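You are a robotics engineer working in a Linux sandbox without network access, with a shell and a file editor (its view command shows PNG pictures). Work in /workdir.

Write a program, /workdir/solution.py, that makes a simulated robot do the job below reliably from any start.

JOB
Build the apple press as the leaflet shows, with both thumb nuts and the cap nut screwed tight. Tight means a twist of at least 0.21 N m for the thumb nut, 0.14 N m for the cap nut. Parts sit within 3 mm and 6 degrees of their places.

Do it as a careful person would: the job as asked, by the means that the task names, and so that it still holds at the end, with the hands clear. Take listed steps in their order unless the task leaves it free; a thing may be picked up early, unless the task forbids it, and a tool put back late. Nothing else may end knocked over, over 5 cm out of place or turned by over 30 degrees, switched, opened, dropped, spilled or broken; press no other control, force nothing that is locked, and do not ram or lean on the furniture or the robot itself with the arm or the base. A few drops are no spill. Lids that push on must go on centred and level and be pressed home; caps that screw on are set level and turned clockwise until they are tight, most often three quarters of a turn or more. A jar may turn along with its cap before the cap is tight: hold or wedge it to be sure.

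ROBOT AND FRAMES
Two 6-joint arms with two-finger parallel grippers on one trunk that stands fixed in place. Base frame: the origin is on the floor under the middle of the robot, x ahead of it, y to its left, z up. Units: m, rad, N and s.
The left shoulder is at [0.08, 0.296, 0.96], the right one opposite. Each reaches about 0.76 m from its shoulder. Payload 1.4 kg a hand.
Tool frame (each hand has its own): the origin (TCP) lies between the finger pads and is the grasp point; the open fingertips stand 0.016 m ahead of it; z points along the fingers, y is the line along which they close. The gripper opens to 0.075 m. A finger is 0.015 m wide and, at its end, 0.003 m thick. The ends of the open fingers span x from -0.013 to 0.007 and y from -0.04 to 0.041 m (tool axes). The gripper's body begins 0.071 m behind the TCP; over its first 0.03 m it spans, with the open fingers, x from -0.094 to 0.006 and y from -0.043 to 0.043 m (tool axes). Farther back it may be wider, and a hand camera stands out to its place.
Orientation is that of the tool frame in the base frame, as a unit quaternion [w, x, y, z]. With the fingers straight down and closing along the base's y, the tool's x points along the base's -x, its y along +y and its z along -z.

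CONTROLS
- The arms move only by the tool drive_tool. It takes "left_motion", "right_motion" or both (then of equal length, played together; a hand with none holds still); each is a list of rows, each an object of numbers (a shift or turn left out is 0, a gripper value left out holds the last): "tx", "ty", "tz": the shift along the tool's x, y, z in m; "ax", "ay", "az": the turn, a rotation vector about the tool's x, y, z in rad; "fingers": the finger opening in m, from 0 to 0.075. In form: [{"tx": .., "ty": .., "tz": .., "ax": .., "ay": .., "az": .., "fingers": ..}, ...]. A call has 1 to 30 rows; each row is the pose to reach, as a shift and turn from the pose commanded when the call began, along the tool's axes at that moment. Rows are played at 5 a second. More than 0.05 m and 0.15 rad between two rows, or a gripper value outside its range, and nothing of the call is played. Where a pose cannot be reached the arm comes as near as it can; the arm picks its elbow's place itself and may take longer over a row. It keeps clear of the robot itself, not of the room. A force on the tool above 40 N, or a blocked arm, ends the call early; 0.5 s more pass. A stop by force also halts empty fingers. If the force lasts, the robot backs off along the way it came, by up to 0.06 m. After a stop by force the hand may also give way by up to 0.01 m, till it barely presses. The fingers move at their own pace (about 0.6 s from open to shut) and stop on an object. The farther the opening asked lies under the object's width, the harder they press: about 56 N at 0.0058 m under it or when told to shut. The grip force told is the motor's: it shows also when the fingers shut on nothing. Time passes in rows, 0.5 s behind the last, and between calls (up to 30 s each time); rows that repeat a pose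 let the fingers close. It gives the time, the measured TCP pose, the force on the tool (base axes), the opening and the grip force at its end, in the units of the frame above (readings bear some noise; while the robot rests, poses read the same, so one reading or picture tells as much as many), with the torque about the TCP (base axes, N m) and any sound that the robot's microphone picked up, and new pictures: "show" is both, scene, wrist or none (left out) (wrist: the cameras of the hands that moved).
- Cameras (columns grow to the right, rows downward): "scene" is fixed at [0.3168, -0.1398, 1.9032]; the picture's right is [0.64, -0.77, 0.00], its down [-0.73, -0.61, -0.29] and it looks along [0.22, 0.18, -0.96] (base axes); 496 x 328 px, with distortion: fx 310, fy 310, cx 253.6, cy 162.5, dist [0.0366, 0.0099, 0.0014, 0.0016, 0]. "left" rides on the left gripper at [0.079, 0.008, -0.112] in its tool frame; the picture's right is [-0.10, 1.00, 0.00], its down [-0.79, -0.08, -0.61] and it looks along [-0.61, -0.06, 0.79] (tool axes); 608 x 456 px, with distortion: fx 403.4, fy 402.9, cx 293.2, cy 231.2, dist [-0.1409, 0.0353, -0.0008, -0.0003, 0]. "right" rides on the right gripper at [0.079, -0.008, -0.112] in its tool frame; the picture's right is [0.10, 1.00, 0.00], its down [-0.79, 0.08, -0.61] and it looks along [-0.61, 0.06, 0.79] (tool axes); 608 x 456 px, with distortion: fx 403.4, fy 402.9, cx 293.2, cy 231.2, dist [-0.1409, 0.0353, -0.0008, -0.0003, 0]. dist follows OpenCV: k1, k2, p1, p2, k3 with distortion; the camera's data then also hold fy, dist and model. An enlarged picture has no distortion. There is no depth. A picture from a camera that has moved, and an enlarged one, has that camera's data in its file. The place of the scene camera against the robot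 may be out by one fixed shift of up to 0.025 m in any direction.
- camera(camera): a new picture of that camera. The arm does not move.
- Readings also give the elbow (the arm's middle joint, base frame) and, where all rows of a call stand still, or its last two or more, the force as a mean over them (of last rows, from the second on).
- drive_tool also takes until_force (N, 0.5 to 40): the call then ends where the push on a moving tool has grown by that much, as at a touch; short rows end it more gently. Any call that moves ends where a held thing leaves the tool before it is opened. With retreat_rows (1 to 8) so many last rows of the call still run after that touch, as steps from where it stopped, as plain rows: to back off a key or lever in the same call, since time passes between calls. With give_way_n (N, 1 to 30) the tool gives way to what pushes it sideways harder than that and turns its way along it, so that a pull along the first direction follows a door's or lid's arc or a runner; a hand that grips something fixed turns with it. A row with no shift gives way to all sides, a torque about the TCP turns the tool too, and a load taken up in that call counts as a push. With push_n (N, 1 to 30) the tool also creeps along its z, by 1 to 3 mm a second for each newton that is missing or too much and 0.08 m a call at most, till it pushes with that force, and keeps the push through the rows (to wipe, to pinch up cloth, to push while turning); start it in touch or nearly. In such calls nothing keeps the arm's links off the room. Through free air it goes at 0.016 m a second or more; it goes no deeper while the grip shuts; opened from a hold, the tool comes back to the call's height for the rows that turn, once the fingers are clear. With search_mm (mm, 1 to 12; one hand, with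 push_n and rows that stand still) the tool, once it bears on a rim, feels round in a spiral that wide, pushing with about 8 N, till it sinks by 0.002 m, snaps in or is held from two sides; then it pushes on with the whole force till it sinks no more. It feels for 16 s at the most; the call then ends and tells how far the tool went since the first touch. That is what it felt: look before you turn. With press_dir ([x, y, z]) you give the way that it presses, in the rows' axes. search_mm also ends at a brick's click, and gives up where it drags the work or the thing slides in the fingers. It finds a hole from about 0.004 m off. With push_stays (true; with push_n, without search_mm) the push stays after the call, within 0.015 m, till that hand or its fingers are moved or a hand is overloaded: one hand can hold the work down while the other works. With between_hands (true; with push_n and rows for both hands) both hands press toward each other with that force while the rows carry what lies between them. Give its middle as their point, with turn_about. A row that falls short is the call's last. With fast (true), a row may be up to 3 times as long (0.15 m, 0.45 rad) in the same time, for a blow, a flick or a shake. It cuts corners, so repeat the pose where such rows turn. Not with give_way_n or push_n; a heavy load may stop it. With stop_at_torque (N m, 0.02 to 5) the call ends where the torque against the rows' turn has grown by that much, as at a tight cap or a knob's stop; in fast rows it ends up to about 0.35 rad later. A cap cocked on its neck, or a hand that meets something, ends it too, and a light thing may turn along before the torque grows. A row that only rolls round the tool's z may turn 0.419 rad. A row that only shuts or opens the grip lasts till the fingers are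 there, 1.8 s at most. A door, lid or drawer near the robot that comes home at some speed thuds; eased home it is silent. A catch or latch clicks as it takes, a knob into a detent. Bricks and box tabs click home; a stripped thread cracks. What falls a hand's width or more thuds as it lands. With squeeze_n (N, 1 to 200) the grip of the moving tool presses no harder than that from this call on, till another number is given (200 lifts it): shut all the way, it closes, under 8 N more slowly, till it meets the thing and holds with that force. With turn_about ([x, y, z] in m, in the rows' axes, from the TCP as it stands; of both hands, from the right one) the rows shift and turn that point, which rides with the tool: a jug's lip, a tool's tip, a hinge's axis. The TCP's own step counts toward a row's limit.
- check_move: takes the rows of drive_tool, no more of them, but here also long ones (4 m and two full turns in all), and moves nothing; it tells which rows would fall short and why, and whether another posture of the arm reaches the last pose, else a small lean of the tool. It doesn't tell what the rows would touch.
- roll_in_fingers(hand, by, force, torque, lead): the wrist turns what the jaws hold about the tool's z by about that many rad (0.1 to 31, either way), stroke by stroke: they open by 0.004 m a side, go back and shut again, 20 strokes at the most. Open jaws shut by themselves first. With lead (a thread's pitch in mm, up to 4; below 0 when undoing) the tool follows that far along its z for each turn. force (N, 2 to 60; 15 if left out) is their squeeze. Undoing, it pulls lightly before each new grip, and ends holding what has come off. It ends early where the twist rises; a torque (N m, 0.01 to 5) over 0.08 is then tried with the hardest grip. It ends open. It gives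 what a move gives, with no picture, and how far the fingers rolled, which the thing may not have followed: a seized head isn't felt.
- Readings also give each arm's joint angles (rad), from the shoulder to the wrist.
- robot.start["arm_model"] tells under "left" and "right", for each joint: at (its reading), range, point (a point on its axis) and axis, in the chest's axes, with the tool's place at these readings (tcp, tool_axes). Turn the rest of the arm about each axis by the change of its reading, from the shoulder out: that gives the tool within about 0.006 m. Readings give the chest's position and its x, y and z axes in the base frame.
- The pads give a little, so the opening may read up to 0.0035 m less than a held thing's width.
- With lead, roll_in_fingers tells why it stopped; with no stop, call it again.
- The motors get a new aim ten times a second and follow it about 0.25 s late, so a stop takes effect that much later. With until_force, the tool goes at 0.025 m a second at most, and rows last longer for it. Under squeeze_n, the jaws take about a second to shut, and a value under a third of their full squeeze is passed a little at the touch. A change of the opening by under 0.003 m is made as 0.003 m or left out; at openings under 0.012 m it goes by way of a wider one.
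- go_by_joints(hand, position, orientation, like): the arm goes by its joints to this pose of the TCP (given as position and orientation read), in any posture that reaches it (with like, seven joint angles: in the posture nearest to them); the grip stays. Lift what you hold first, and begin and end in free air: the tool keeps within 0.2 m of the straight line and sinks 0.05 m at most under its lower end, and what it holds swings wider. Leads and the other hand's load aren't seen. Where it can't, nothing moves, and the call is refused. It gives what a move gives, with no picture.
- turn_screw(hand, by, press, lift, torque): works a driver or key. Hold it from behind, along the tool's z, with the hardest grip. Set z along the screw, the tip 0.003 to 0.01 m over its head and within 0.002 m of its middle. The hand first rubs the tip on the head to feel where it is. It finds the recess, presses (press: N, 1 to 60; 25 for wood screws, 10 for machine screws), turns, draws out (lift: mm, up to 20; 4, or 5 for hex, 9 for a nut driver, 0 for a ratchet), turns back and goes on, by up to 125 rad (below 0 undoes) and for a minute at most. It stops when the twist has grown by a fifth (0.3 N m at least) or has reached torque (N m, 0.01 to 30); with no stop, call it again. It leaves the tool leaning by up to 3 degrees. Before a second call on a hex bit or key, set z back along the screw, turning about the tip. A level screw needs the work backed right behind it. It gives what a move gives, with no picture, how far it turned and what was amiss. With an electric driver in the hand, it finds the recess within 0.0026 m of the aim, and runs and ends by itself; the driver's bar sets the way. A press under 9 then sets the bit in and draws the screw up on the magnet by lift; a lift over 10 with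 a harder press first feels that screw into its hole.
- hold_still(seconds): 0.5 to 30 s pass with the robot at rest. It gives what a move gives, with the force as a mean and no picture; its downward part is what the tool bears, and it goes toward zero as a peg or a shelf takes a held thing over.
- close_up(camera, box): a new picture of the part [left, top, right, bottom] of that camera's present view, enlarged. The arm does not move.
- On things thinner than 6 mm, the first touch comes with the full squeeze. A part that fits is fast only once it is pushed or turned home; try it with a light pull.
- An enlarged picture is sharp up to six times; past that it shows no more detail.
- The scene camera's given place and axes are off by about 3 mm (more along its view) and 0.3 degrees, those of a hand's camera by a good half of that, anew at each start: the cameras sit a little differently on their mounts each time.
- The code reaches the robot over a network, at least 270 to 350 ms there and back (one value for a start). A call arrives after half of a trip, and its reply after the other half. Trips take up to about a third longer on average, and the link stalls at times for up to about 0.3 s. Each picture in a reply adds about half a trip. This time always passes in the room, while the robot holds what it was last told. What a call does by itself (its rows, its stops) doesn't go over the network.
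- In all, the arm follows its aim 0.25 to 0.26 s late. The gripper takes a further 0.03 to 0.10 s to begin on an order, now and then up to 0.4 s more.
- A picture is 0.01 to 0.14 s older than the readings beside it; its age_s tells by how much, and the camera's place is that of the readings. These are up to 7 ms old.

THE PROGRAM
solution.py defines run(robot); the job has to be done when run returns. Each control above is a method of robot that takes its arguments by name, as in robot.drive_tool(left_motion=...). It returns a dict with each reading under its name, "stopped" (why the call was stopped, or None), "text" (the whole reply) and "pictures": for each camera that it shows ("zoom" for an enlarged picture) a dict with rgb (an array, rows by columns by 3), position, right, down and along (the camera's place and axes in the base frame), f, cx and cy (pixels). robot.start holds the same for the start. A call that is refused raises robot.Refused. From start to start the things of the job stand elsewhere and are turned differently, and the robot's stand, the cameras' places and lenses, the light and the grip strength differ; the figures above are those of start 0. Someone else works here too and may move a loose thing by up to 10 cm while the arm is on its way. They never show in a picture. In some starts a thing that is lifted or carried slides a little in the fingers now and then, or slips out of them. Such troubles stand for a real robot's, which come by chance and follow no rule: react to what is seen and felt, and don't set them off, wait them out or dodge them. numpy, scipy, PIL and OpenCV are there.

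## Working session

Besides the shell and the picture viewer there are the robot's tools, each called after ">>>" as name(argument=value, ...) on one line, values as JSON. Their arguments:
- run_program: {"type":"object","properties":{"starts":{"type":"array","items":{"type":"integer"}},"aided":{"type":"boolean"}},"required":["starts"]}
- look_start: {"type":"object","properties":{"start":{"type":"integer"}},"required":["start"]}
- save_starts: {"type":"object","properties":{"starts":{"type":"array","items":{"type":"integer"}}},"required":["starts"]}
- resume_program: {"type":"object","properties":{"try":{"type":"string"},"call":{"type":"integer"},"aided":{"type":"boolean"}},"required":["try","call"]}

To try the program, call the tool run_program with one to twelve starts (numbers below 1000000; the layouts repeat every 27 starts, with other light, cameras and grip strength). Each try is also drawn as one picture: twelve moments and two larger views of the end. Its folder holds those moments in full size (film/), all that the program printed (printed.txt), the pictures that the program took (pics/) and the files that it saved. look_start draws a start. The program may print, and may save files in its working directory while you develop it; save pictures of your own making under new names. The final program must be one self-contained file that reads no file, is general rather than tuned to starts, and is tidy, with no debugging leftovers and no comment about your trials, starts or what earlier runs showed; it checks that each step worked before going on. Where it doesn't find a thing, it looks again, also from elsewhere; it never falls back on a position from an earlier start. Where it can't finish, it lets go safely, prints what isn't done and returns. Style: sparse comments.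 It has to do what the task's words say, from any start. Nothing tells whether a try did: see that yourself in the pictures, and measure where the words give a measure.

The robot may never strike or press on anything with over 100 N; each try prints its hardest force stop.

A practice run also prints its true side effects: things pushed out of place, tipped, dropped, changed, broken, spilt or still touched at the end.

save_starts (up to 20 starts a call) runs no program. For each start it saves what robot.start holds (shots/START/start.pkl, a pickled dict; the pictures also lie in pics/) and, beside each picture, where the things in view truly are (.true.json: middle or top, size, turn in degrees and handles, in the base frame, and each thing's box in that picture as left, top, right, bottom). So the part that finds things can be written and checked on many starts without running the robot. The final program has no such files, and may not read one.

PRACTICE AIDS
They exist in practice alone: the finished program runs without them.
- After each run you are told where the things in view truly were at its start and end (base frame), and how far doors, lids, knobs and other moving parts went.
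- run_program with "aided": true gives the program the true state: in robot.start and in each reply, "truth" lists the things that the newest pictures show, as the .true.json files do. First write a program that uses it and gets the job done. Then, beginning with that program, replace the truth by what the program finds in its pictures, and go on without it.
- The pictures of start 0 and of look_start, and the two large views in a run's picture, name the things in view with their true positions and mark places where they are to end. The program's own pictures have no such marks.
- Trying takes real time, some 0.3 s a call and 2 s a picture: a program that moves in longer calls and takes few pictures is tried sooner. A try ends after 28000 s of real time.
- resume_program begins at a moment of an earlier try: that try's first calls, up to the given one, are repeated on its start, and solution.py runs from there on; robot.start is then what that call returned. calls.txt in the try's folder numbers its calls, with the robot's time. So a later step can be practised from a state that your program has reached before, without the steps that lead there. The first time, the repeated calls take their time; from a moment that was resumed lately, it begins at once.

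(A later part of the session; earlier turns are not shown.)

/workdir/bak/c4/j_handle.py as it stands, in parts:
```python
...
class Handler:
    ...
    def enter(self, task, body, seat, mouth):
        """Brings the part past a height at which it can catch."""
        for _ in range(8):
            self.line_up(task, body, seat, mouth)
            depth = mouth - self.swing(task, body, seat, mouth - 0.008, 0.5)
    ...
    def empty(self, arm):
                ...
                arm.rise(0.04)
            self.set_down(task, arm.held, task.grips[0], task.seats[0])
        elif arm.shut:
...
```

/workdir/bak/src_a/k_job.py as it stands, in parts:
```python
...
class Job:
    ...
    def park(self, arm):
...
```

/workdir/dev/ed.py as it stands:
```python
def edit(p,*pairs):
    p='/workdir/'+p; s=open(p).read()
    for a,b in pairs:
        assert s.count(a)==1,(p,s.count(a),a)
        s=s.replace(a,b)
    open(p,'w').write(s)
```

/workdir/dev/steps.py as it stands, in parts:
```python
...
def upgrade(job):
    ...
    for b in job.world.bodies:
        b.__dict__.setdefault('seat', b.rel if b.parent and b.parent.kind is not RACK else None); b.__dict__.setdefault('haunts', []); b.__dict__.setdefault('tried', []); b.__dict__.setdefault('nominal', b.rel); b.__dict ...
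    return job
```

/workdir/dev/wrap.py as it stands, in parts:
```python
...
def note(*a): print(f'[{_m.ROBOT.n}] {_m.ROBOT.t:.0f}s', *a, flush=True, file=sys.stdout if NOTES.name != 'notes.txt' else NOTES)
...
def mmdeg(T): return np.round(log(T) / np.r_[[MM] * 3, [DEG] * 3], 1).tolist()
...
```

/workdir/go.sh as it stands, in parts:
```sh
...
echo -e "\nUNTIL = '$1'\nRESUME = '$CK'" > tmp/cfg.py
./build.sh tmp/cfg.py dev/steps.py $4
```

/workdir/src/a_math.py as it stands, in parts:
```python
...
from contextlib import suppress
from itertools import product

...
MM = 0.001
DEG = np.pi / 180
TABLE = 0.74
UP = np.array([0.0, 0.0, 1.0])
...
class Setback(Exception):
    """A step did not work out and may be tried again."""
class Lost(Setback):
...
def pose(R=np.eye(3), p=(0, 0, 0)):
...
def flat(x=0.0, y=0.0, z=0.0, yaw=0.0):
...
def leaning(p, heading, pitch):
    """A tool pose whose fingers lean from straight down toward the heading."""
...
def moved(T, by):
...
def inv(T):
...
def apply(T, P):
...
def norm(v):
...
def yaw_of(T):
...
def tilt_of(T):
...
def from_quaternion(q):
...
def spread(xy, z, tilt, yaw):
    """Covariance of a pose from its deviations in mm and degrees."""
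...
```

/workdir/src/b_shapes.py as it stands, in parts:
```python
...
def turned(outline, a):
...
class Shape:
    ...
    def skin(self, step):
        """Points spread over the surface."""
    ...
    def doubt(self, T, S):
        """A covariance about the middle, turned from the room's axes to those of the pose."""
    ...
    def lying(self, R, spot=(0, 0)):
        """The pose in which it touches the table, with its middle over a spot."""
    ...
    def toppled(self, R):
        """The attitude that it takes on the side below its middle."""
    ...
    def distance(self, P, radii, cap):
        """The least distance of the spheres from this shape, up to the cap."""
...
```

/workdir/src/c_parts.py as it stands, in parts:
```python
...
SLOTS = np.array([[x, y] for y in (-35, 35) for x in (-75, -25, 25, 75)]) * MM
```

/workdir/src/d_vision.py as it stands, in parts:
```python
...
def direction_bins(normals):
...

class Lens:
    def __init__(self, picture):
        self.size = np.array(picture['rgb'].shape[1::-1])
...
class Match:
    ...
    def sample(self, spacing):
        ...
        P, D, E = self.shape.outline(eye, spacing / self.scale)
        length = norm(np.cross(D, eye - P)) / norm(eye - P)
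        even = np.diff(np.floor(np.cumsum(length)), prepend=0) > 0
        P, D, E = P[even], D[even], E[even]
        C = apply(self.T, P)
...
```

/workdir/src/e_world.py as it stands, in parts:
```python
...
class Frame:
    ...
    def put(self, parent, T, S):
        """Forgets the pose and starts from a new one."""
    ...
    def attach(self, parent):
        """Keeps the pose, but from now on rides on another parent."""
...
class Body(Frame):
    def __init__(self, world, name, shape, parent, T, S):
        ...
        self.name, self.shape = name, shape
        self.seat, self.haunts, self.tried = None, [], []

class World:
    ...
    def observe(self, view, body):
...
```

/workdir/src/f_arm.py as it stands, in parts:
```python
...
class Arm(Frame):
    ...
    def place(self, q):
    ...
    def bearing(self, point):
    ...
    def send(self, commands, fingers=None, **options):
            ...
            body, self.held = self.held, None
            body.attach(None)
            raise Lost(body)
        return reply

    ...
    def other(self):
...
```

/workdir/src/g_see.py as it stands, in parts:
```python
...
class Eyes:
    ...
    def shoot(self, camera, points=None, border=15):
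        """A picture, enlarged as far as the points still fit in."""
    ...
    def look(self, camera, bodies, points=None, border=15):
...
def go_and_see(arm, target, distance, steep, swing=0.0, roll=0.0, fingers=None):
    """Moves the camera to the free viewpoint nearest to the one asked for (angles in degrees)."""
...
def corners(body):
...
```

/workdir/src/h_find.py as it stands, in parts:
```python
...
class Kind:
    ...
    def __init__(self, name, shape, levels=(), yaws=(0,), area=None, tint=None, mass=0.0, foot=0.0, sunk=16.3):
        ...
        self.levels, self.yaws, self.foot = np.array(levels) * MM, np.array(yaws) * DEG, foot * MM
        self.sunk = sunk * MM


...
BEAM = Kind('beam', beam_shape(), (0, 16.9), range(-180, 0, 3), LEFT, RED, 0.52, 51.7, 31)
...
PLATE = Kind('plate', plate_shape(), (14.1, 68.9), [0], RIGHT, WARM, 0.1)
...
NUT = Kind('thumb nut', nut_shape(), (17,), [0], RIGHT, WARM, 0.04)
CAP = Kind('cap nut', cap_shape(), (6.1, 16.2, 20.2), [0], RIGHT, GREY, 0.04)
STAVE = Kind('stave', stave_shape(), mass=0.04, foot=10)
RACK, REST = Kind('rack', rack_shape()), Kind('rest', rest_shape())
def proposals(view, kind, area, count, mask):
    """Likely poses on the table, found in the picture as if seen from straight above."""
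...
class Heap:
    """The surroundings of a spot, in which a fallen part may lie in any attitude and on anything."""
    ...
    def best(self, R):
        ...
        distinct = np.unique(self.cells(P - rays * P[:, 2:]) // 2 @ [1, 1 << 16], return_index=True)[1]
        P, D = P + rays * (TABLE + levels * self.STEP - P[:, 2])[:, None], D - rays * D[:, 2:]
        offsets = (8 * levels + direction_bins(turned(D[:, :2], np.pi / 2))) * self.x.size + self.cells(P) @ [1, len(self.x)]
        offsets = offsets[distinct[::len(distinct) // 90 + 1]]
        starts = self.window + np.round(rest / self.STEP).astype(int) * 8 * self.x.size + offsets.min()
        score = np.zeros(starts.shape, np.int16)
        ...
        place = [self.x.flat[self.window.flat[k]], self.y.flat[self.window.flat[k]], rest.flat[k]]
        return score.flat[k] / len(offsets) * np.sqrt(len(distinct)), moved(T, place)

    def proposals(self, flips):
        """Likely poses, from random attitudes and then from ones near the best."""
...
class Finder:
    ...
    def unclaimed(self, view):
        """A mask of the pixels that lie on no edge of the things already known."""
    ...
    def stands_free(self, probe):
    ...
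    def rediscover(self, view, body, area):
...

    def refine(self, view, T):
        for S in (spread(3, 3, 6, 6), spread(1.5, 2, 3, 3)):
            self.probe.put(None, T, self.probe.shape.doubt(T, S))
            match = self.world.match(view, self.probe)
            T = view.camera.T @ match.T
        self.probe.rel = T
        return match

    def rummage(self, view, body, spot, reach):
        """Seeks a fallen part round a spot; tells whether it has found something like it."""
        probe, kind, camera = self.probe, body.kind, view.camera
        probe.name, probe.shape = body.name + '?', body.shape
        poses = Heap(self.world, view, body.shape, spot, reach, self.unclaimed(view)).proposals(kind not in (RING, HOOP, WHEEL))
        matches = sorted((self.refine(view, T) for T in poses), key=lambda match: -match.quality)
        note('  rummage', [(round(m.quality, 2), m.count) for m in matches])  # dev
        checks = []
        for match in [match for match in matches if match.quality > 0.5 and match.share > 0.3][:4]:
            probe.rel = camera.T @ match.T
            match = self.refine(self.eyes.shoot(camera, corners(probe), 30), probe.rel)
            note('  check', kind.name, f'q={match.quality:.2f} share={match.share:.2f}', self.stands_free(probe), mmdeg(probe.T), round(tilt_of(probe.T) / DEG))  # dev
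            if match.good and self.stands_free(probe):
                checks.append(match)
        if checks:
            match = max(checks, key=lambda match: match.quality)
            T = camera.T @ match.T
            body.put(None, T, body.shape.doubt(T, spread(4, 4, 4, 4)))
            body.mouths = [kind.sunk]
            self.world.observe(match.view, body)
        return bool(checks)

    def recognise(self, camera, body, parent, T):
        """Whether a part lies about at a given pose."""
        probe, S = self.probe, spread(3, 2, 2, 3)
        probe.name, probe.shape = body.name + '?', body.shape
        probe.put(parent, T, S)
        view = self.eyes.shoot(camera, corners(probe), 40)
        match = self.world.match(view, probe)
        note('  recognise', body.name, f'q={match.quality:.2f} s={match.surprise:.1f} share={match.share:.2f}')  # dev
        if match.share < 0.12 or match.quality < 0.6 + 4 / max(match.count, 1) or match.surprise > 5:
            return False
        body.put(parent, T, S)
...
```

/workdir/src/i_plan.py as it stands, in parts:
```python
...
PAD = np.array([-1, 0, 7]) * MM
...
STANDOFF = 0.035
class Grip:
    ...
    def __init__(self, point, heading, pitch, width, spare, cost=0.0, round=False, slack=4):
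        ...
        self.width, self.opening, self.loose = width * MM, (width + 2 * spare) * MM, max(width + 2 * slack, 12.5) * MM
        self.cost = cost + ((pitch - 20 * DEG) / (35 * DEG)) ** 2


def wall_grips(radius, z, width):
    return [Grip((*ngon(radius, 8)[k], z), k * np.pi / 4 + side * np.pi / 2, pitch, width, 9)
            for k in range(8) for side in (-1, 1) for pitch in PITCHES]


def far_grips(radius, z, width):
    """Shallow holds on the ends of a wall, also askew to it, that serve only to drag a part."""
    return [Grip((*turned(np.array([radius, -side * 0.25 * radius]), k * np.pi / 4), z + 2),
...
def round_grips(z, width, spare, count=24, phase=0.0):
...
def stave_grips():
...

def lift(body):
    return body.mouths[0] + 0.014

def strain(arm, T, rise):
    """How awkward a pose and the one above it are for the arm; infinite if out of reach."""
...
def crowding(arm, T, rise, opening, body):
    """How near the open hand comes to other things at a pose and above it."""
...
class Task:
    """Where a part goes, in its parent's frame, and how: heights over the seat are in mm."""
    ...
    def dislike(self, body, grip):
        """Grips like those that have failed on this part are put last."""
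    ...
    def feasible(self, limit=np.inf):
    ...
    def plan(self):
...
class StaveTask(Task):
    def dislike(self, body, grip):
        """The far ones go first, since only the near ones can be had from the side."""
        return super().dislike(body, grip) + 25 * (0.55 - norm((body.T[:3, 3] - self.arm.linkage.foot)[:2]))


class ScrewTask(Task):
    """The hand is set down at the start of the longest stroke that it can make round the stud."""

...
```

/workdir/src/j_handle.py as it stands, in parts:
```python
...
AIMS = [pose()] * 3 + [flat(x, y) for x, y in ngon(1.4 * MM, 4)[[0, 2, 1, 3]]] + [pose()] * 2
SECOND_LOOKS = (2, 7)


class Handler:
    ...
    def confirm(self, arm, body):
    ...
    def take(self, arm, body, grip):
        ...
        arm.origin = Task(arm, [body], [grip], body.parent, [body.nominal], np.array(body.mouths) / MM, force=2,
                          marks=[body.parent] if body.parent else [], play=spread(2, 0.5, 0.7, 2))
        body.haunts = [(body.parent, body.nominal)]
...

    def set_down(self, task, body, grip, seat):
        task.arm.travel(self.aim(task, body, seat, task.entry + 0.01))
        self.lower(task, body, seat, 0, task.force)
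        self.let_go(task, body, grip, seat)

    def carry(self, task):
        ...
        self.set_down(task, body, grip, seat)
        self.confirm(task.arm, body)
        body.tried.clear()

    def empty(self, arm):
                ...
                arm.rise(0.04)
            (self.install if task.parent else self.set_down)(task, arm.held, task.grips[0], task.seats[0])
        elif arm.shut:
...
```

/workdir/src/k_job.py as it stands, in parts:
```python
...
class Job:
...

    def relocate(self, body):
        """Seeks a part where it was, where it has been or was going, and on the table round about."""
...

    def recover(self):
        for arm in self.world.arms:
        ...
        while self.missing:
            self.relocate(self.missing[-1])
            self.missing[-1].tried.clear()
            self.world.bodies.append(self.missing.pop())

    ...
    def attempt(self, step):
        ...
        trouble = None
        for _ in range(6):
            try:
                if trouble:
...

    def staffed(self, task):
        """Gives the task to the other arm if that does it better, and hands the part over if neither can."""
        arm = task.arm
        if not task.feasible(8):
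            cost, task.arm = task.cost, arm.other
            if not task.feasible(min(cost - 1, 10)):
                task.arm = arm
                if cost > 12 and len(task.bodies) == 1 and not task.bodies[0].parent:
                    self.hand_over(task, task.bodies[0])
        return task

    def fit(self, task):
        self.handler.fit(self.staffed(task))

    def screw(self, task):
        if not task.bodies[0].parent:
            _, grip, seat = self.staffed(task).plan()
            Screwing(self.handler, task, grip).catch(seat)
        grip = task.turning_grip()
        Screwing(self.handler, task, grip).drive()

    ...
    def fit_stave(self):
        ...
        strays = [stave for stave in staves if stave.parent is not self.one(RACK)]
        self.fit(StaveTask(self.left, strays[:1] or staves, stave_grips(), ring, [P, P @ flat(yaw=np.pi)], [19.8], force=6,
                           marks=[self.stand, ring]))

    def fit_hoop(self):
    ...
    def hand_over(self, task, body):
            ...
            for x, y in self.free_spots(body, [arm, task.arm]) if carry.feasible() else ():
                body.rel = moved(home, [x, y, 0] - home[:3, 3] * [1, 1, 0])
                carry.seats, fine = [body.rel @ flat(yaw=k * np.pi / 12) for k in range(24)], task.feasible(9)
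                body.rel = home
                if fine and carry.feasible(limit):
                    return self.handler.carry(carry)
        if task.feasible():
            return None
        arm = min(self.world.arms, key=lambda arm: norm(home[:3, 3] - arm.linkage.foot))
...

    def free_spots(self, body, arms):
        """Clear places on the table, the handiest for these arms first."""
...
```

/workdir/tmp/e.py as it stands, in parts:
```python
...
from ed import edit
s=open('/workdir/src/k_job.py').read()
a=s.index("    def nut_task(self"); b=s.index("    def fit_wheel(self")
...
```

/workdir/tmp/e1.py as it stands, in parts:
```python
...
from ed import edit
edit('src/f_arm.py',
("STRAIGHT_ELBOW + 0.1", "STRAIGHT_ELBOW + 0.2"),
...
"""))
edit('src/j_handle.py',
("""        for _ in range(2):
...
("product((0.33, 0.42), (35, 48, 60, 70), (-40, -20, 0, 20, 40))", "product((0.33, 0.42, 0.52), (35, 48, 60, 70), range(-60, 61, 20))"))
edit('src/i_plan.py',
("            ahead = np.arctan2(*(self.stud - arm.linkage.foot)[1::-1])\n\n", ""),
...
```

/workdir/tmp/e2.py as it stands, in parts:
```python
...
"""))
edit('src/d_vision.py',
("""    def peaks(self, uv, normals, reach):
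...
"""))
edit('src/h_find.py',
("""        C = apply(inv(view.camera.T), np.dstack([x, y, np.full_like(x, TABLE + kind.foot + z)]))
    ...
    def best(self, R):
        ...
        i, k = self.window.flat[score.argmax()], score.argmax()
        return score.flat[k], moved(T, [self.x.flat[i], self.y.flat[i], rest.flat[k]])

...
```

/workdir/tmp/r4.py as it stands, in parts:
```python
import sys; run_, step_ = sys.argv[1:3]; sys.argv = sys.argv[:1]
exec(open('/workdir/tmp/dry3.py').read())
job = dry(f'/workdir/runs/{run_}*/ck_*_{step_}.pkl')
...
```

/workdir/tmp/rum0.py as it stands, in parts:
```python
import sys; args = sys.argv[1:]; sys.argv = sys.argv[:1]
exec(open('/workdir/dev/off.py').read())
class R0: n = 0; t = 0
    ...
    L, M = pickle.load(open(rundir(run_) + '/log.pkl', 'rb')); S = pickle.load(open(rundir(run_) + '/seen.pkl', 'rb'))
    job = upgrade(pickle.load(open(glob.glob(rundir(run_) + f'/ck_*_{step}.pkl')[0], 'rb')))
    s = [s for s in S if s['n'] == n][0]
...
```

```bash
cd /workdir; cat > tmp/e3.py <<'E'
import sys; sys.path.insert(0, '/workdir/dev')
from ed import edit
s = open('/workdir/src/h_find.py').read()
a, b = s.index('    def refine(self, view, T):'), s.index('    def recognise(')
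s = s[:a] + '''    def refine(self, view, T):
        for S in (spread(3, 3, 6, 6), spread(1.5, 2, 3, 3)):
            self.probe.put(None, T, self.probe.shape.doubt(T, S))
            match = self.world.match(view, self.probe)
            T = view.camera.T @ match.T
        self.probe.rel = T
        return match

    def sift(self, view, kind, spot, reach):
        """The fits of a fallen part round a spot, the most convincing first."""
        poses = Heap(self.world, view, kind.shape, spot, reach, self.unclaimed(view)).proposals(kind.flips)
        matches = [match for match in (self.refine(view, T) for T in poses) if match.quality > 0.5 and match.share > 0.25]
        note('  sift', [(round(m.quality, 2), m.count, round(tilt_of(view.camera.T @ m.T) / DEG)) for m in matches])  # dev
        return sorted(matches, key=lambda match: (0.5 - match.quality) * np.sqrt(match.count))

    def rummage(self, view, body, spot, reach):
        """Seeks a fallen part, and makes out in enlarged pictures how it lies."""
        probe, camera, searched = self.probe, view.camera, []
        probe.name, probe.shape = body.name + '?', body.shape
        for T in [camera.T @ match.T for match in self.sift(view, body.kind, spot, reach)]:
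            middle, probe.rel = apply(T, body.shape.centre), T
            if len(searched) > 2 or any(norm(middle - other) < 0.02 for other in searched):
                continue
            searched.append(middle)
            zoom = self.eyes.shoot(camera, corners(probe), 30)
            for match in self.sift(zoom, body.kind, middle[:2], 0.02)[:1]:
                probe.rel = camera.T @ match.T
                note('  check', body.name, f'q={match.quality:.2f} share={match.share:.2f}', self.stands_free(probe), mmdeg(probe.T), round(tilt_of(probe.T) / DEG))  # dev
                if match.quality > 0.62 + 4 / match.count and self.stands_free(probe):
                    self.settle(body, probe.T)
                    return self.world.observe(zoom, body).good
        return False

    def settle(self, body, T):
        """Takes a fallen part to lie flat on the table if it nearly does."""
        shape = body.shape
        flush = shape.lying(shape.toppled(T[:3, :3]), apply(T, shape.centre)[:2])
        if norm(apply(flush, shape.corners) - apply(T, shape.corners)).max() < 0.008:
            body.put(None, flush, shape.doubt(flush, spread(5, 0.4, 0.7, 4)))
        else:
            body.put(None, T, shape.doubt(T, spread(4, 4, 4, 4)))
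        body.mouths = [body.kind.sunk]

''' + s[b:]
open('/workdir/src/h_find.py', 'w').write(s)
edit('src/h_find.py',
("""        P, D = P + rays * (TABLE + levels * self.STEP - P[:, 2])[:, None], D - rays * D[:, 2:]
        offsets = (8 * levels + direction_bins(turned(D[:, :2], np.pi / 2))) * self.x.size + self.cells(P) @ [1, len(self.x)]
        offsets = offsets[distinct[::len(distinct) // 90 + 1]]
""", """        bins = direction_bins(turned((D - rays * D[:, 2:])[:, :2], np.pi / 2))
        cells = self.cells(P + rays * (TABLE + levels * self.STEP - P[:, 2])[:, None])
        # Edges that all run one way prove little, so each direction counts by its square root.
        distinct = distinct[np.argsort(bins[distinct], kind='stable')]
        density = np.minimum(2.2 / np.sqrt(np.bincount(bins[distinct])[bins[distinct]]), 1)
        offsets = ((8 * levels + bins) * self.x.size + cells @ [1, len(self.x)])[distinct[thinned(density)]]
"""),
("score.flat[k] / len(offsets) * np.sqrt(len(distinct)), moved", "score.flat[k], moved"),
("        self.sunk = sunk * MM\n", "        self.sunk, self.flips = sunk * MM, np.ptp(shape.corners[:, 2]) > shape.radius / 2\n"))
edit('src/d_vision.py',
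("""        length = norm(np.cross(D, eye - P)) / norm(eye - P)
        even = np.diff(np.floor(np.cumsum(length)), prepend=0) > 0
""", """        even = thinned(norm(np.cross(D, eye - P)) / norm(eye - P))
"""),
("""class Lens:
""", """def thinned(density):
    return np.diff(np.floor(np.cumsum(density)), prepend=0) > 0


class Lens:
"""))
edit('src/i_plan.py',
("""        self.cost = cost + ((pitch - 20 * DEG) / (35 * DEG)) ** 2
""", """        self.cost = cost + ((pitch - 20 * DEG) / (35 * DEG)) ** 2

    def leant(self, pitch, back):
        \"\"\"The same hold from another side, and less deep.\"\"\"
        grip = copy(self)
        grip.pitch, grip.cost = pitch, back / (4 * MM)
        grip.T = leaning(self.point, self.heading, pitch) @ pose(p=-PAD - back * UP)
        grip.point = apply(grip.T, PAD)
        return grip
"""),
("""def lift(body):
""", """def all_round(grips, body):
    \"\"\"The holds from whichever side a fallen part offers them.\"\"\"
    holds = {(*grip.point, grip.heading): grip for grip in grips}.values()
    least = min(abs((body.T @ hold.T)[2, 1]) for hold in holds)
    grips = [hold.leant(pitch, back * MM) for hold in holds if abs((body.T @ hold.T)[2, 1]) < least + 0.12
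             for pitch, back in product(np.arange(-170, 180, 7.5) * DEG, (0, 3.5, 6.5))]
    return [grip for grip in grips if (body.T @ grip.T)[2, 2] < -0.55]


def lift(body):
"""),
("""class ScrewTask(Task):
""", """class TipTask(Task):
    \"\"\"Sets a fallen part down on a spot, as nearly upright as the hand's lean allows.\"\"\"

    def choices(self, grip):
        body, spot = self.bodies[0], np.array(self.seats[0])
        for pitch, aside in product(np.arange(-35, 66, 10) * DEG, (-45, 0, 45)):
            R = (leaning((0, 0, 0), self.arm.bearing(np.r_[spot, 0]) + aside * DEG, pitch) @ inv(grip.T))[:3, :3]
            if tilt_of(R) < max(tilt_of(body.T) - 55 * DEG, 8 * DEG):
                yield 6 * tilt_of(R), body.shape.lying(R, spot)


class ScrewTask(Task):
"""))
edit('src/a_math.py', ("from itertools", "from copy import copy\nfrom itertools"))
s = open('/workdir/src/k_job.py').read()
a, b = s.index('    def relocate(self, body):'), s.index('    def recover(self):')
s = s[:a] + '''    def view_of(self, point, steep, swing):
        arm = self.left if point[1] > 0.1 else self.right
        arm.other.park()
        go_and_see(arm, point, 0.4, steep, swing)
        view = self.eyes.shoot(arm.camera)
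        for mark in [self.stand] + self.every(RACK):
            self.world.observe(view, mark)
        return view

    def relocate(self, body):
        """Seeks a part where it was, where it has been or was going, and round about."""
        finder, places = self.finder, [(body.parent, body.rel)] + body.haunts
        for (swing, reach), (parent, T) in product(((0, 0.14), (30, 0.16), (-30, 0.25)), places):
            point = apply(parent.T @ T, body.shape.centre) if parent else np.r_[T[:2, 3], TABLE + 0.02]
            with suppress(Setback):
                view = self.view_of(point, 40 if parent else 20 + 70 * (point[0] - 0.42), swing)
                if any(finder.recognise(view.camera, body, *place) for place in places if place[0]):
                    return
                if not body.fallen and finder.rediscover(view, body, np.repeat(point[:2], 2) + [-reach, reach] * 2):
                    return
                if body.mass and finder.rummage(view, body, point[:2], reach):
                    view = self.view_of(apply(body.T, body.shape.centre), 40, swing + (-45 if swing > 0 else 45))
                    if self.eyes.look(view.camera, [body], corners(body), 30)[0].good:
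                        note('  found', body.name, mmdeg(body.T), round(tilt_of(body.T) / DEG), 'low', round((corners(body)[:, 2].min() - TABLE) / MM, 1))  # dev
                        body.nominal = body.rel
                        return
        raise Setback(f'the {body.name} is lost')

''' + s[b:]
a, b = s.index('    def staffed(self, task):'), s.index('    def fit(self, task):')
s = s[:a] + '''    def staffed(self, task):
        """Gives the task to the arm that does it better; a part that neither can fit is first put where one can."""
        arm, body = task.arm, task.bodies[0]
        loose = len(task.bodies) == 1 and not body.parent
        fallen, grips = loose and tilt_of(body.T) > 15 * DEG, task.grips
        if fallen and body.kind.foot:
            task.grips = grips + all_round(grips, body)
        if not task.feasible(8):
            cost, task.arm = task.cost, arm.other
            if not task.feasible(min(cost - 1, 10)):
                task.arm = arm
                if fallen and cost > 12:
                    self.set_up(task, body, all_round(grips, body))
                elif loose and cost > 12:
                    self.hand_over(task, body)
        if loose and not fallen and len(body.tried) > 1:
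            self.hand_over(task, body)
        return task

''' + s[b:]
a = s.index('    def free_spots(self, body, arms):')
s = s[:a] + '''    def set_up(self, task, body, grips):
        """Stands a fallen stave in the rack, or tips another part toward upright on the table."""
        rack = self.one(RACK)
        slots = [flat(x, y, STAVE.foot, yaw) for x, y in SLOTS for yaw in (0, np.pi)
                 if all(stave.parent is not rack or norm(stave.rel[:2, 3] - [x, y]) > 0.02 for stave in self.every(STAVE))]
        if body.kind is STAVE:
            ways = [Task(arm, [body], grips, rack, slots, [STAVE.sunk / MM], force=2, marks=[rack],
                         play=spread(2, 0.5, 0.7, 2)) for arm in self.world.arms]
        else:
            ways = [TipTask(arm, [body], grips, None, [spot], [16], force=1, play=spread(3, 3, 5, 5))
                    for arm in self.world.arms for spot in self.free_spots(body, [arm, task.arm])[:2]]
        ways = [way for way in ways if way.feasible()]
        note('set up', body.name, [(way.arm.side, round(way.cost, 1)) for way in ways])  # dev
        if ways:
            self.handler.carry(min(ways, key=lambda way: way.cost))
            task.feasible()

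''' + s[a:]
open('/workdir/src/k_job.py', 'w').write(s)
E
python tmp/e3.py; grep -n "fallen" src/*.py | head -30
```

```text
src/h_find.py:71:    """The surroundings of a spot, in which a fallen part may lie in any attitude and on anything."""
src/h_find.py:237:        """The fits of a fallen part round a spot, the most convincing first."""
src/h_find.py:244:        """Seeks a fallen part, and makes out in enlarged pictures how it lies."""
src/h_find.py:262:        """Takes a fallen part to lie flat on the table if it nearly does."""
src/i_plan.py:56:    """The holds from whichever side a fallen part offers them."""
src/i_plan.py:162:    """Sets a fallen part down on a spot, as nearly upright as the hand's lean allows."""
src/k_job.py:102:                if not body.fallen and finder.rediscover(view, body, np.repeat(point[:2], 2) + [-reach, reach] * 2):
src/k_job.py:157:        fallen, grips = loose and tilt_of(body.T) > 15 * DEG, task.grips
src/k_job.py:158:        if fallen and body.kind.foot:
src/k_job.py:164:                if fallen and cost > 12:
src/k_job.py:168:        if loose and not fallen and len(body.tried) > 1:
src/k_job.py:261:        """Stands a fallen stave in the rack, or tips another part toward upright on the table."""
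```

```bash
cd /workdir; cat > tmp/e4.py <<'E'
import sys; sys.path.insert(0, '/workdir/dev')
from ed import edit
s = open('/workdir/src/k_job.py').read()
a, b = s.index('    def staffed(self, task):'), s.index('    def fit(self, task):')
s = s[:a] + '''    def staffed(self, task):
        """Gives the task to the arm that does it better; a part that neither can fit is first put where one can."""
        arm, body, grips = task.arm, task.bodies[0], task.grips
        askew = tilt_of(body.T) > 15 * DEG
        if askew and body.kind.foot:
            task.grips = grips + all_round(grips, body)
        if not task.feasible(8):
            cost, task.arm = task.cost, arm.other
            if not task.feasible(min(cost - 1, 10)):
                task.arm, task.cost = arm, cost
        if not body.parent and body.kind is not BEAM and (task.cost > 12 or len(body.tried) > 1):
            if askew or body.kind is STAVE:
                self.set_up(body, all_round(grips, body), task.arm)
            else:
                self.hand_over(task, body)
        return task

''' + s[b:]
a, b = s.index('    def set_up(self, task, body, grips):'), s.index('    def free_spots(self, body, arms):')
s = s[:a] + '''    def set_up(self, body, grips, taker):
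        """Stands a fallen stave in the rack, or tips another part toward upright on the table."""
        rack = self.one(RACK)
        if body.kind is STAVE:
            taken = [stave.rel[:2, 3] for stave in self.every(STAVE) if stave.parent is rack]
            slots = [flat(*slot, STAVE.foot, yaw) for slot in SLOTS for yaw in (0, np.pi)
                     if all(norm(slot - other) > 0.02 for other in taken)]
            ways = [Task(arm, [body], grips, rack, slots, [STAVE.sunk / MM], force=2, marks=[rack], play=LOOSE)
                    for arm in self.world.arms]
        else:
            ways = [TipTask(arm, [body], grips, None, [spot], [16], force=1, play=spread(3, 3, 5, 5))
                    for arm in self.world.arms for spot in self.free_spots(body, [arm, taker])[:1]]
        ways = [way for way in ways if way.feasible()]
        note('set up', body.name, [(way.arm.side, round(way.cost, 1)) for way in ways])  # dev
        if ways:
            self.handler.carry(min(ways, key=lambda way: way.cost))
            body.upset = True
            raise Lost(body)

''' + s[b:]
open('/workdir/src/k_job.py', 'w').write(s)
edit('src/k_job.py',
("if not body.fallen and finder.rediscover(view, body, np.repeat(point[:2], 2) + [-reach, reach] * 2):",
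 "if not body.upset and finder.rediscover(view, body, np.repeat(point[:2], 2) + [-reach, reach] * 2):"),
("""            self.relocate(self.missing[-1])
            self.missing[-1].tried.clear()
""", """            body = self.missing[-1]
            self.relocate(body)
            body.tried, body.upset = [], bool(body.mass)
"""),
("for _ in range(6):\n            try:", "for _ in range(8):\n            try:"),
("""        self.fit(StaveTask(self.left, strays[:1] or staves, stave_grips(), ring, [P, P @ flat(yaw=np.pi)], [19.8], force=6,
                           marks=[self.stand, ring]))
""", """        self.fit(StaveTask(self.left, strays[:1] or staves, stave_grips(), ring, [P, P @ flat(yaw=np.pi)], [19.8],
                           force=6, marks=[self.stand, ring]))
"""),
("""                body.rel = moved(home, [x, y, 0] - home[:3, 3] * [1, 1, 0])
""", """                body.rel = flat(x, y, TABLE, yaw_of(home))
"""),
("""                    return self.handler.carry(carry)
""", """                    self.handler.carry(carry)
                    return self.handler.confirm(arm, body)
"""))
edit('src/i_plan.py',
("grip.pitch, grip.cost = pitch, back / (4 * MM)", "grip.pitch, grip.cost = pitch, 2 + back / (6 * MM)"),
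("""        return super().dislike(body, grip) + 25 * (0.55 - norm((body.T[:3, 3] - self.arm.linkage.foot)[:2]))
""", """        nearness = 0.55 - norm((body.T[:3, 3] - self.arm.linkage.foot)[:2])
        return super().dislike(body, grip) + 25 * nearness * (len(self.bodies) > 1)
"""))
edit('src/e_world.py', ("self.seat, self.haunts, self.tried = None, [], []", "self.seat, self.haunts, self.tried, self.upset = None, [], [], False"))
edit('src/f_arm.py', ("            body.attach(None)\n", "            body.attach(None)\n            body.upset = True\n"))
edit('src/j_handle.py',
("marks=[body.parent] if body.parent else [], play=spread(2, 0.5, 0.7, 2))", "marks=[body.parent] if body.parent else [], play=LOOSE)"),
("SECOND_LOOKS = (2, 7)\n", "SECOND_LOOKS = (2, 7)\nLOOSE = spread(2, 0.5, 0.7, 2)\n"),
("""    def set_down(self, task, body, grip, seat):
        task.arm""", """    def set_down(self, task, body, grip, seat):
        if task.parent:
            return self.install(task, body, grip, seat)
        task.arm"""),
("""        self.lower(task, body, seat, 0, task.force)
        self.let_go(task, body, grip, seat)
""", """        self.lower(task, body, seat, 0, task.force)
        return self.let_go(task, body, grip, seat)
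"""),
("        self.confirm(task.arm, body)\n        body.tried.clear()", "        body.tried.clear()"),
("(self.install if task.parent else self.set_down)(task, arm.held", "self.set_down(task, arm.held"))
edit('dev/steps.py', ("b.__dict__.setdefault('tried', []);", "b.__dict__.setdefault('tried', []); b.__dict__.setdefault('upset', False);"))
E
python tmp/e4.py; ./go.sh clear; cat > tmp/fe.py <<'E'
import sys; args = sys.argv[1:]; sys.argv = sys.argv[:1]
exec(open('/workdir/tmp/dry3.py').read())
kind = {'stave': STAVE, 'beam': BEAM, 'nut': NUT, 'plate': PLATE, 'cap': CAP}[args[0]]
rng = np.random.default_rng(int(args[2]))
runs = sorted(glob.glob('/workdir/runs/03[89]_start*'))
class Stop(BaseException): pass
for trial in range(int(args[1])):
    step = {'stave': rng.choice(['ring'] + [f'stave{k}' for k in range(1, 8)]), 'beam': 'plate', 'nut': 'beam', 'plate': 'hoop', 'cap': 'wheel'}[args[0]]
    d = rng.choice(runs)
    if not glob.glob(d + f'/ck_*_{step}.pkl'): continue
    job = dry(d + f'/ck_*_{step}.pkl')
    body = [b for b in job.every(kind) if b.seat is None][0]
    if kind is NUT: body = max(job.every(NUT), key=lambda nut: norm(nut.T[:3, 3] - job.left.linkage.foot))
    a, b = body.T[:2, 3], job.stand.T[:2, 3]
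    for _ in range(500):
        spot = a + rng.random() * (b - a) + rng.normal(size=2) * 0.06
        R = body.shape.toppled(from_quaternion(rng.normal(size=4)))
        if tilt_of(R) < 0.5 or (kind in (PLATE, STAVE, BEAM) and tilt_of(R) > 2.5): continue
        T = body.shape.lying(R, spot); P = apply(T, body.shape.skin(7 * MM))
        if min(o.shape.distance(apply(inv(o.T), P), np.zeros(len(P)), 0.01) for o in job.world.bodies if o is not body) > 3 * MM and spot[0] > 0.38: break
    body.put(None, T, spread(1, 1, 1, 1))
    out = []
    def fit(self, task):
        b, g, s = task.plan(); out.append(f'direct {task.arm.side} cost {task.cost:.1f} pitch {g.pitch / DEG:.0f} w {g.width / MM:.0f}'); raise Stop()
    def carry(self, task):
        b, g, s = task.plan(); out.append(f'carry {task.arm.side} cost {task.cost:.1f} pitch {g.pitch / DEG:.0f} w {g.width / MM:.0f} -> tilt {tilt_of(s) / DEG:.0f}'); raise Stop()
    def catch(self, seat): out.append('screw direct'); raise Stop()
    Handler.fit, Handler.carry, Screwing.catch = fit, carry, catch
    t = time.process_time()
    with contextlib.redirect_stdout(io.StringIO()):
        try: job.steps()[job.progress][1]()
        except Stop: pass
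        except Setback as e: out.append('FAIL ' + str(e))
    print(d[-11:], step, spot.round(2), 'tilt', round(tilt_of(T) / DEG), 'top dir', round(np.arctan2(T[1, 2], T[0, 2]) / DEG), 'up', np.abs(T[2, :3]).argmax(), *out, f'{time.process_time() - t:.0f}s', flush=True)
E
cd tmp/w1; (timeout 280 python ../fe.py stave 24 0 > ../fe1.txt 2>&1 &) ; timeout 280 python ../fe.py nut 10 0; cat ../fe1.txt
```

```text
039_start61 beam [ 0.46 -0.17] tilt 180 top dir 7 up 2 screw direct 1s
038_start44 beam [ 0.49 -0.03] tilt 90 top dir -27 up 0 screw direct 1s
039_start61 beam [ 0.53 -0.15] tilt 180 top dir 177 up 2 screw direct 1s
039_start76 beam [ 0.65 -0.06] tilt 90 top dir -164 up 0 FAIL no grip for the thumb nut 6s
038_start40 beam [ 0.57 -0.16] tilt 90 top dir 88 up 0 screw direct 1s
038_start44 beam [ 0.53 -0.23] tilt 180 top dir 62 up 2 screw direct 1s
038_start41 beam [ 0.58 -0.05] tilt 180 top dir 101 up 2 screw direct 1s
038_start52 beam [ 0.64 -0.07] tilt 55 top dir 46 up 1 screw direct 2s
039_start76 beam [ 0.62 -0.24] tilt 90 top dir -4 up 0 FAIL no grip for the thumb nut 3s
039_start76 beam [ 0.6  -0.18] tilt 180 top dir -84 up 2 carry right cost 20.6 pitch 168 w 30 -> tilt 113 8s
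039_start61 stave6 [0.41 0.11] tilt 90 top dir 8 up 0 FAIL no grip for the stave 1s
038_start44 stave6 [0.54 0.1 ] tilt 90 top dir -87 up 0 FAIL no grip for the stave 2s
039_start67 stave6 [0.6  0.16] tilt 90 top dir -99 up 0 FAIL no grip for the stave 1s
039_start74 stave6 [0.53 0.05] tilt 90 top dir 74 up 0 carry left cost 8.8 pitch -42 w 35 -> tilt 0 4s
039_start70 stave7 [0.52 0.05] tilt 90 top dir 136 up 0 FAIL no grip for the stave 2s
038_start40 stave2 [ 0.47 -0.06] tilt 90 top dir -95 up 0 FAIL no grip for the stave 2s
038_start46 stave4 [ 0.59 -0.04] tilt 90 top dir -92 up 0 FAIL no grip for the stave 1s
039_start55 stave5 [0.43 0.43] tilt 90 top dir 32 up 1 direct left cost 3.1 pitch 78 w 14 1s
038_start42 stave2 [0.41 0.51] tilt 90 top dir -150 up 0 FAIL no grip for the stave 1s
038_start48 stave2 [0.51 0.09] tilt 90 top dir 11 up 0 FAIL no grip for the stave 0s
039_start70 stave5 [ 0.47 -0.12] tilt 90 top dir 66 up 0 FAIL no grip for the stave 2s
038_start51 stave5 [0.38 0.37] tilt 90 top dir -136 up 0 direct left cost 5.3 pitch -65 w 35 1s
038_start50 stave2 [0.54 0.39] tilt 90 top dir -7 up 1 FAIL no grip for the stave 1s
039_start57 stave2 [0.51 0.02] tilt 90 top dir 8 up 0 FAIL no grip for the stave 1s
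038_start41 stave7 [ 0.49 -0.  ] tilt 90 top dir -56 up 0 FAIL no grip for the stave 0s
038_start52 stave4 [0.53 0.08] tilt 90 top dir -140 up 0 FAIL no grip for the stave 4s
039_start72 stave6 [0.61 0.15] tilt 90 top dir 77 up 0 FAIL no grip for the stave 0s
```

```bash
cd /workdir; python - <<'E'
s = open('tmp/fe.py').read()
s = s.replace("P = apply(T, body.shape.skin(7 * MM))", "P = apply(T, body.shape.skin(7 * MM)); P = np.vstack([P, P + 0.03 * UP, P + 0.06 * UP])")
s = s.replace("    body.put(None, T, spread(1, 1, 1, 1))\n", "    body.put(None, T, spread(1, 1, 1, 1))\n    if kind is NUT: [job.world.bodies.remove(b) for b in job.every(NUT) if b is not body]\n")
s = s.replace("    print(d[-11:], step,", """    gap = min(o.shape.distance(apply(inv(o.T), P), np.zeros(len(P)), 0.1) for o in job.world.bodies if o is not body)
    if 'FAIL' in out[0] and len(args) > 3:
        grips = all_round({STAVE: stave_grips(), NUT: round_grips(13, 29.5, 9), BEAM: round_grips(34, 15.8, 9), PLATE: round_grips(63.5, 27, 9)}[kind], body)
        for arm in job.world.arms:
            ok = [g for g in grips if strain(arm, body.T @ g.T, STANDOFF) < np.inf]
            free = [g for g in ok if crowding(arm, body.T @ g.T, STANDOFF, g.opening, body) < np.inf]
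            out.append(f'| {arm.side} {len(grips)} {len(ok)} {len(free)} {sorted({round(g.pitch / DEG) for g in free})}')
    print(d[-11:], step, f'gap {gap * 1000:.0f}',""")
open('tmp/fe.py', 'w').write(s)
E
cd tmp/w1; python -c "
import sys; sys.argv=sys.argv[:1]
exec(open('/workdir/tmp/dry3.py').read())
job = dry('/workdir/runs/039_start61/ck_*_ring.pkl'); print(job.left.linkage.range)"; (timeout 280 python ../fe.py stave 24 0 v > ../fe1.txt 2>&1 &) ; timeout 280 python ../fe.py nut 10 0 v; cat ../fe1.txt
```

```text
[[-2.583  3.019]
 [-1.536  2.059]
 [ 0.34   3.054]
 [-1.536  1.536]
 [ 0.035  3.107]
 [-2.059  2.059]]
039_start61 beam gap 51 [ 0.46 -0.17] tilt 180 top dir 7 up 2 carry right cost 19.3 pitch 168 w 30 -> tilt 113 25s
038_start44 beam gap 97 [ 0.51 -0.24] tilt 90 top dir 61 up 1 carry right cost 7.4 pitch 85 w 30 -> tilt 30 6s
039_start67 beam gap 24 [ 0.5  -0.15] tilt 90 top dir -145 up 1 carry right cost 5.1 pitch -42 w 30 -> tilt 18 5s
039_start68 beam gap 12 [ 0.62 -0.05] tilt 55 top dir 162 up 0 FAIL no grip for the thumb nut | left 180 12 0 [] | right 180 15 0 [] 12s
039_start77 beam gap 96 [ 0.58 -0.24] tilt 180 top dir -13 up 2 carry right cost 19.7 pitch 168 w 30 -> tilt 113 14s
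039_start68 beam gap 100 [ 0.55 -0.25] tilt 90 top dir 73 up 0 FAIL no grip for the thumb nut | left 90 0 0 [] | right 90 48 39 [-125, -117, -110, -102, -95, -88, 92, 100, 108, 115, 123, 130, 138] 3s
038_start49 beam gap 6 [ 0.58 -0.06] tilt 180 top dir 11 up 2 FAIL no grip for the thumb nut | left 1008 59 0 [] | right 1008 162 0 [] 13s
038_start41 beam gap 58 [ 0.51 -0.2 ] tilt 90 top dir 66 up 1 FAIL no grip for the thumb nut | left 90 0 0 [] | right 90 27 13 [115, 123, 130, 138, 145] 3s
038_start42 beam gap 28 [ 0.59 -0.13] tilt 55 top dir -36 up 0 FAIL no grip for the thumb nut | left 180 7 0 [] | right 180 30 0 [] 6s
039_start68 beam gap 8 [ 0.4  -0.07] tilt 180 top dir -76 up 2 carry right cost 20.4 pitch 168 w 30 -> tilt 113 34s
039_start61 stave6 gap 15 [0.41 0.11] tilt 90 top dir 8 up 0 FAIL no grip for the stave | left 180 60 12 [115, 123, 130, 138] | right 180 30 12 [115, 123, 130, 138] 4s
038_start44 stave6 gap 21 [0.64 0.11] tilt 90 top dir -167 up 0 FAIL no grip for the stave | left 180 30 0 [] | right 180 6 0 [] 2s
038_start50 stave2 gap 48 [0.71 0.31] tilt 90 top dir -134 up 0 FAIL no grip for the stave | left 180 18 6 [-50, -42] | right 180 0 0 [] 2s
039_start68 ring gap 3 [0.42 0.14] tilt 90 top dir 100 up 0 FAIL no grip for the stave | left 180 123 0 [] | right 180 16 0 [] 3s
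039_start69 stave3 gap 9 [0.43 0.38] tilt 90 top dir -127 up 1 FAIL no grip for the stave | left 270 114 37 [-125, -117, -110, -102, -95, -42, -35] | right 270 0 0 [] 2s
039_start68 ring gap 30 [0.38 0.22] tilt 90 top dir -76 up 0 direct left cost 5.5 pitch 70 w 35 2s
038_start42 stave7 gap 4 [0.41 0.15] tilt 90 top dir -12 up 0 FAIL no grip for the stave | left 180 60 0 [] | right 180 36 0 [] 3s
038_start39 stave1 gap 11 [0.63 0.07] tilt 90 top dir 34 up 0 FAIL no grip for the stave | left 180 6 0 [] | right 180 0 0 [] 1s
039_start74 stave6 gap 6 [ 0.51 -0.18] tilt 90 top dir 47 up 1 FAIL no grip for the stave | left 270 0 0 [] | right 270 72 0 [] 3s
039_start61 stave1 gap 4 [0.58 0.14] tilt 106 top dir -90 up 0 FAIL no grip for the stave | left 186 69 2 [138, 145] | right 186 0 0 [] 2s
038_start51 stave7 gap 8 [0.44 0.12] tilt 90 top dir -7 up 1 FAIL no grip for the stave | left 270 81 15 [130, 138, 145] | right 270 32 15 [130, 138, 145] 5s
039_start74 stave4 gap 40 [0.41 0.41] tilt 90 top dir 113 up 1 direct left cost 1.6 pitch 55 w 14 1s
038_start39 stave5 gap 7 [0.57 0.13] tilt 90 top dir 134 up 1 FAIL no grip for the stave | left 270 66 11 [-88, -80] | right 270 0 0 [] 2s
038_start46 stave5 gap 22 [0.38 0.14] tilt 90 top dir -44 up 1 direct left cost 2.8 pitch 85 w 14 1s
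038_start52 stave3 gap 13 [0.41 0.1 ] tilt 90 top dir -96 up 1 FAIL no grip for the stave | left 270 165 66 [-110, -102, -95, 78, 85, 92, 100, 108, 115, 123] | right 270 72 50 [-88, -80, -72, -65, -58, -50] 11s
039_start70 stave5 gap 5 [0.64 0.05] tilt 90 top dir 40 up 1 FAIL no grip for the stave | left 270 0 0 [] | right 270 6 0 [] 1s
039_start69 ring gap 25 [0.62 0.13] tilt 90 top dir 176 up 0 FAIL no grip for the stave | left 180 36 8 [-72, -65] | right 180 0 0 [] 2s
039_start68 stave7 gap 16 [0.39 0.19] tilt 121 top dir -66 up 0 FAIL no grip for the stave | left 180 72 36 [108, 115, 123, 130, 138, 145, 152, 160, 168, 175] | right 180 36 0 [] 3s
039_start76 stave3 gap 22 [0.45 0.45] tilt 90 top dir 170 up 0 carry left cost 7.0 pitch -50 w 35 -> tilt 0 2s
038_start52 stave1 gap 3 [0.54 0.22] tilt 90 top dir -117 up 0 FAIL no grip for the stave | left 180 142 0 [] | right 180 15 0 [] 4s
038_start48 ring gap 37 [0.5  0.28] tilt 90 top dir -83 up 1 FAIL no grip for the stave | left 270 207 160 [-132, -125, -117, -110, -102, -95, -88, -80, -72, -65, 78, 85, 92, 100, 108, 115, 123, 130, 138, 145] | right 270 0 0 [] 5s
038_start52 stave4 gap 12 [0.54 0.26] tilt 90 top dir 112 up 1 direct left cost 4.4 pitch 78 w 14 2s
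039_start77 stave6 gap 12 [0.64 0.  ] tilt 90 top dir -89 up 0 FAIL no grip for the stave | left 180 0 0 [] | right 180 0 0 [] 1s
```

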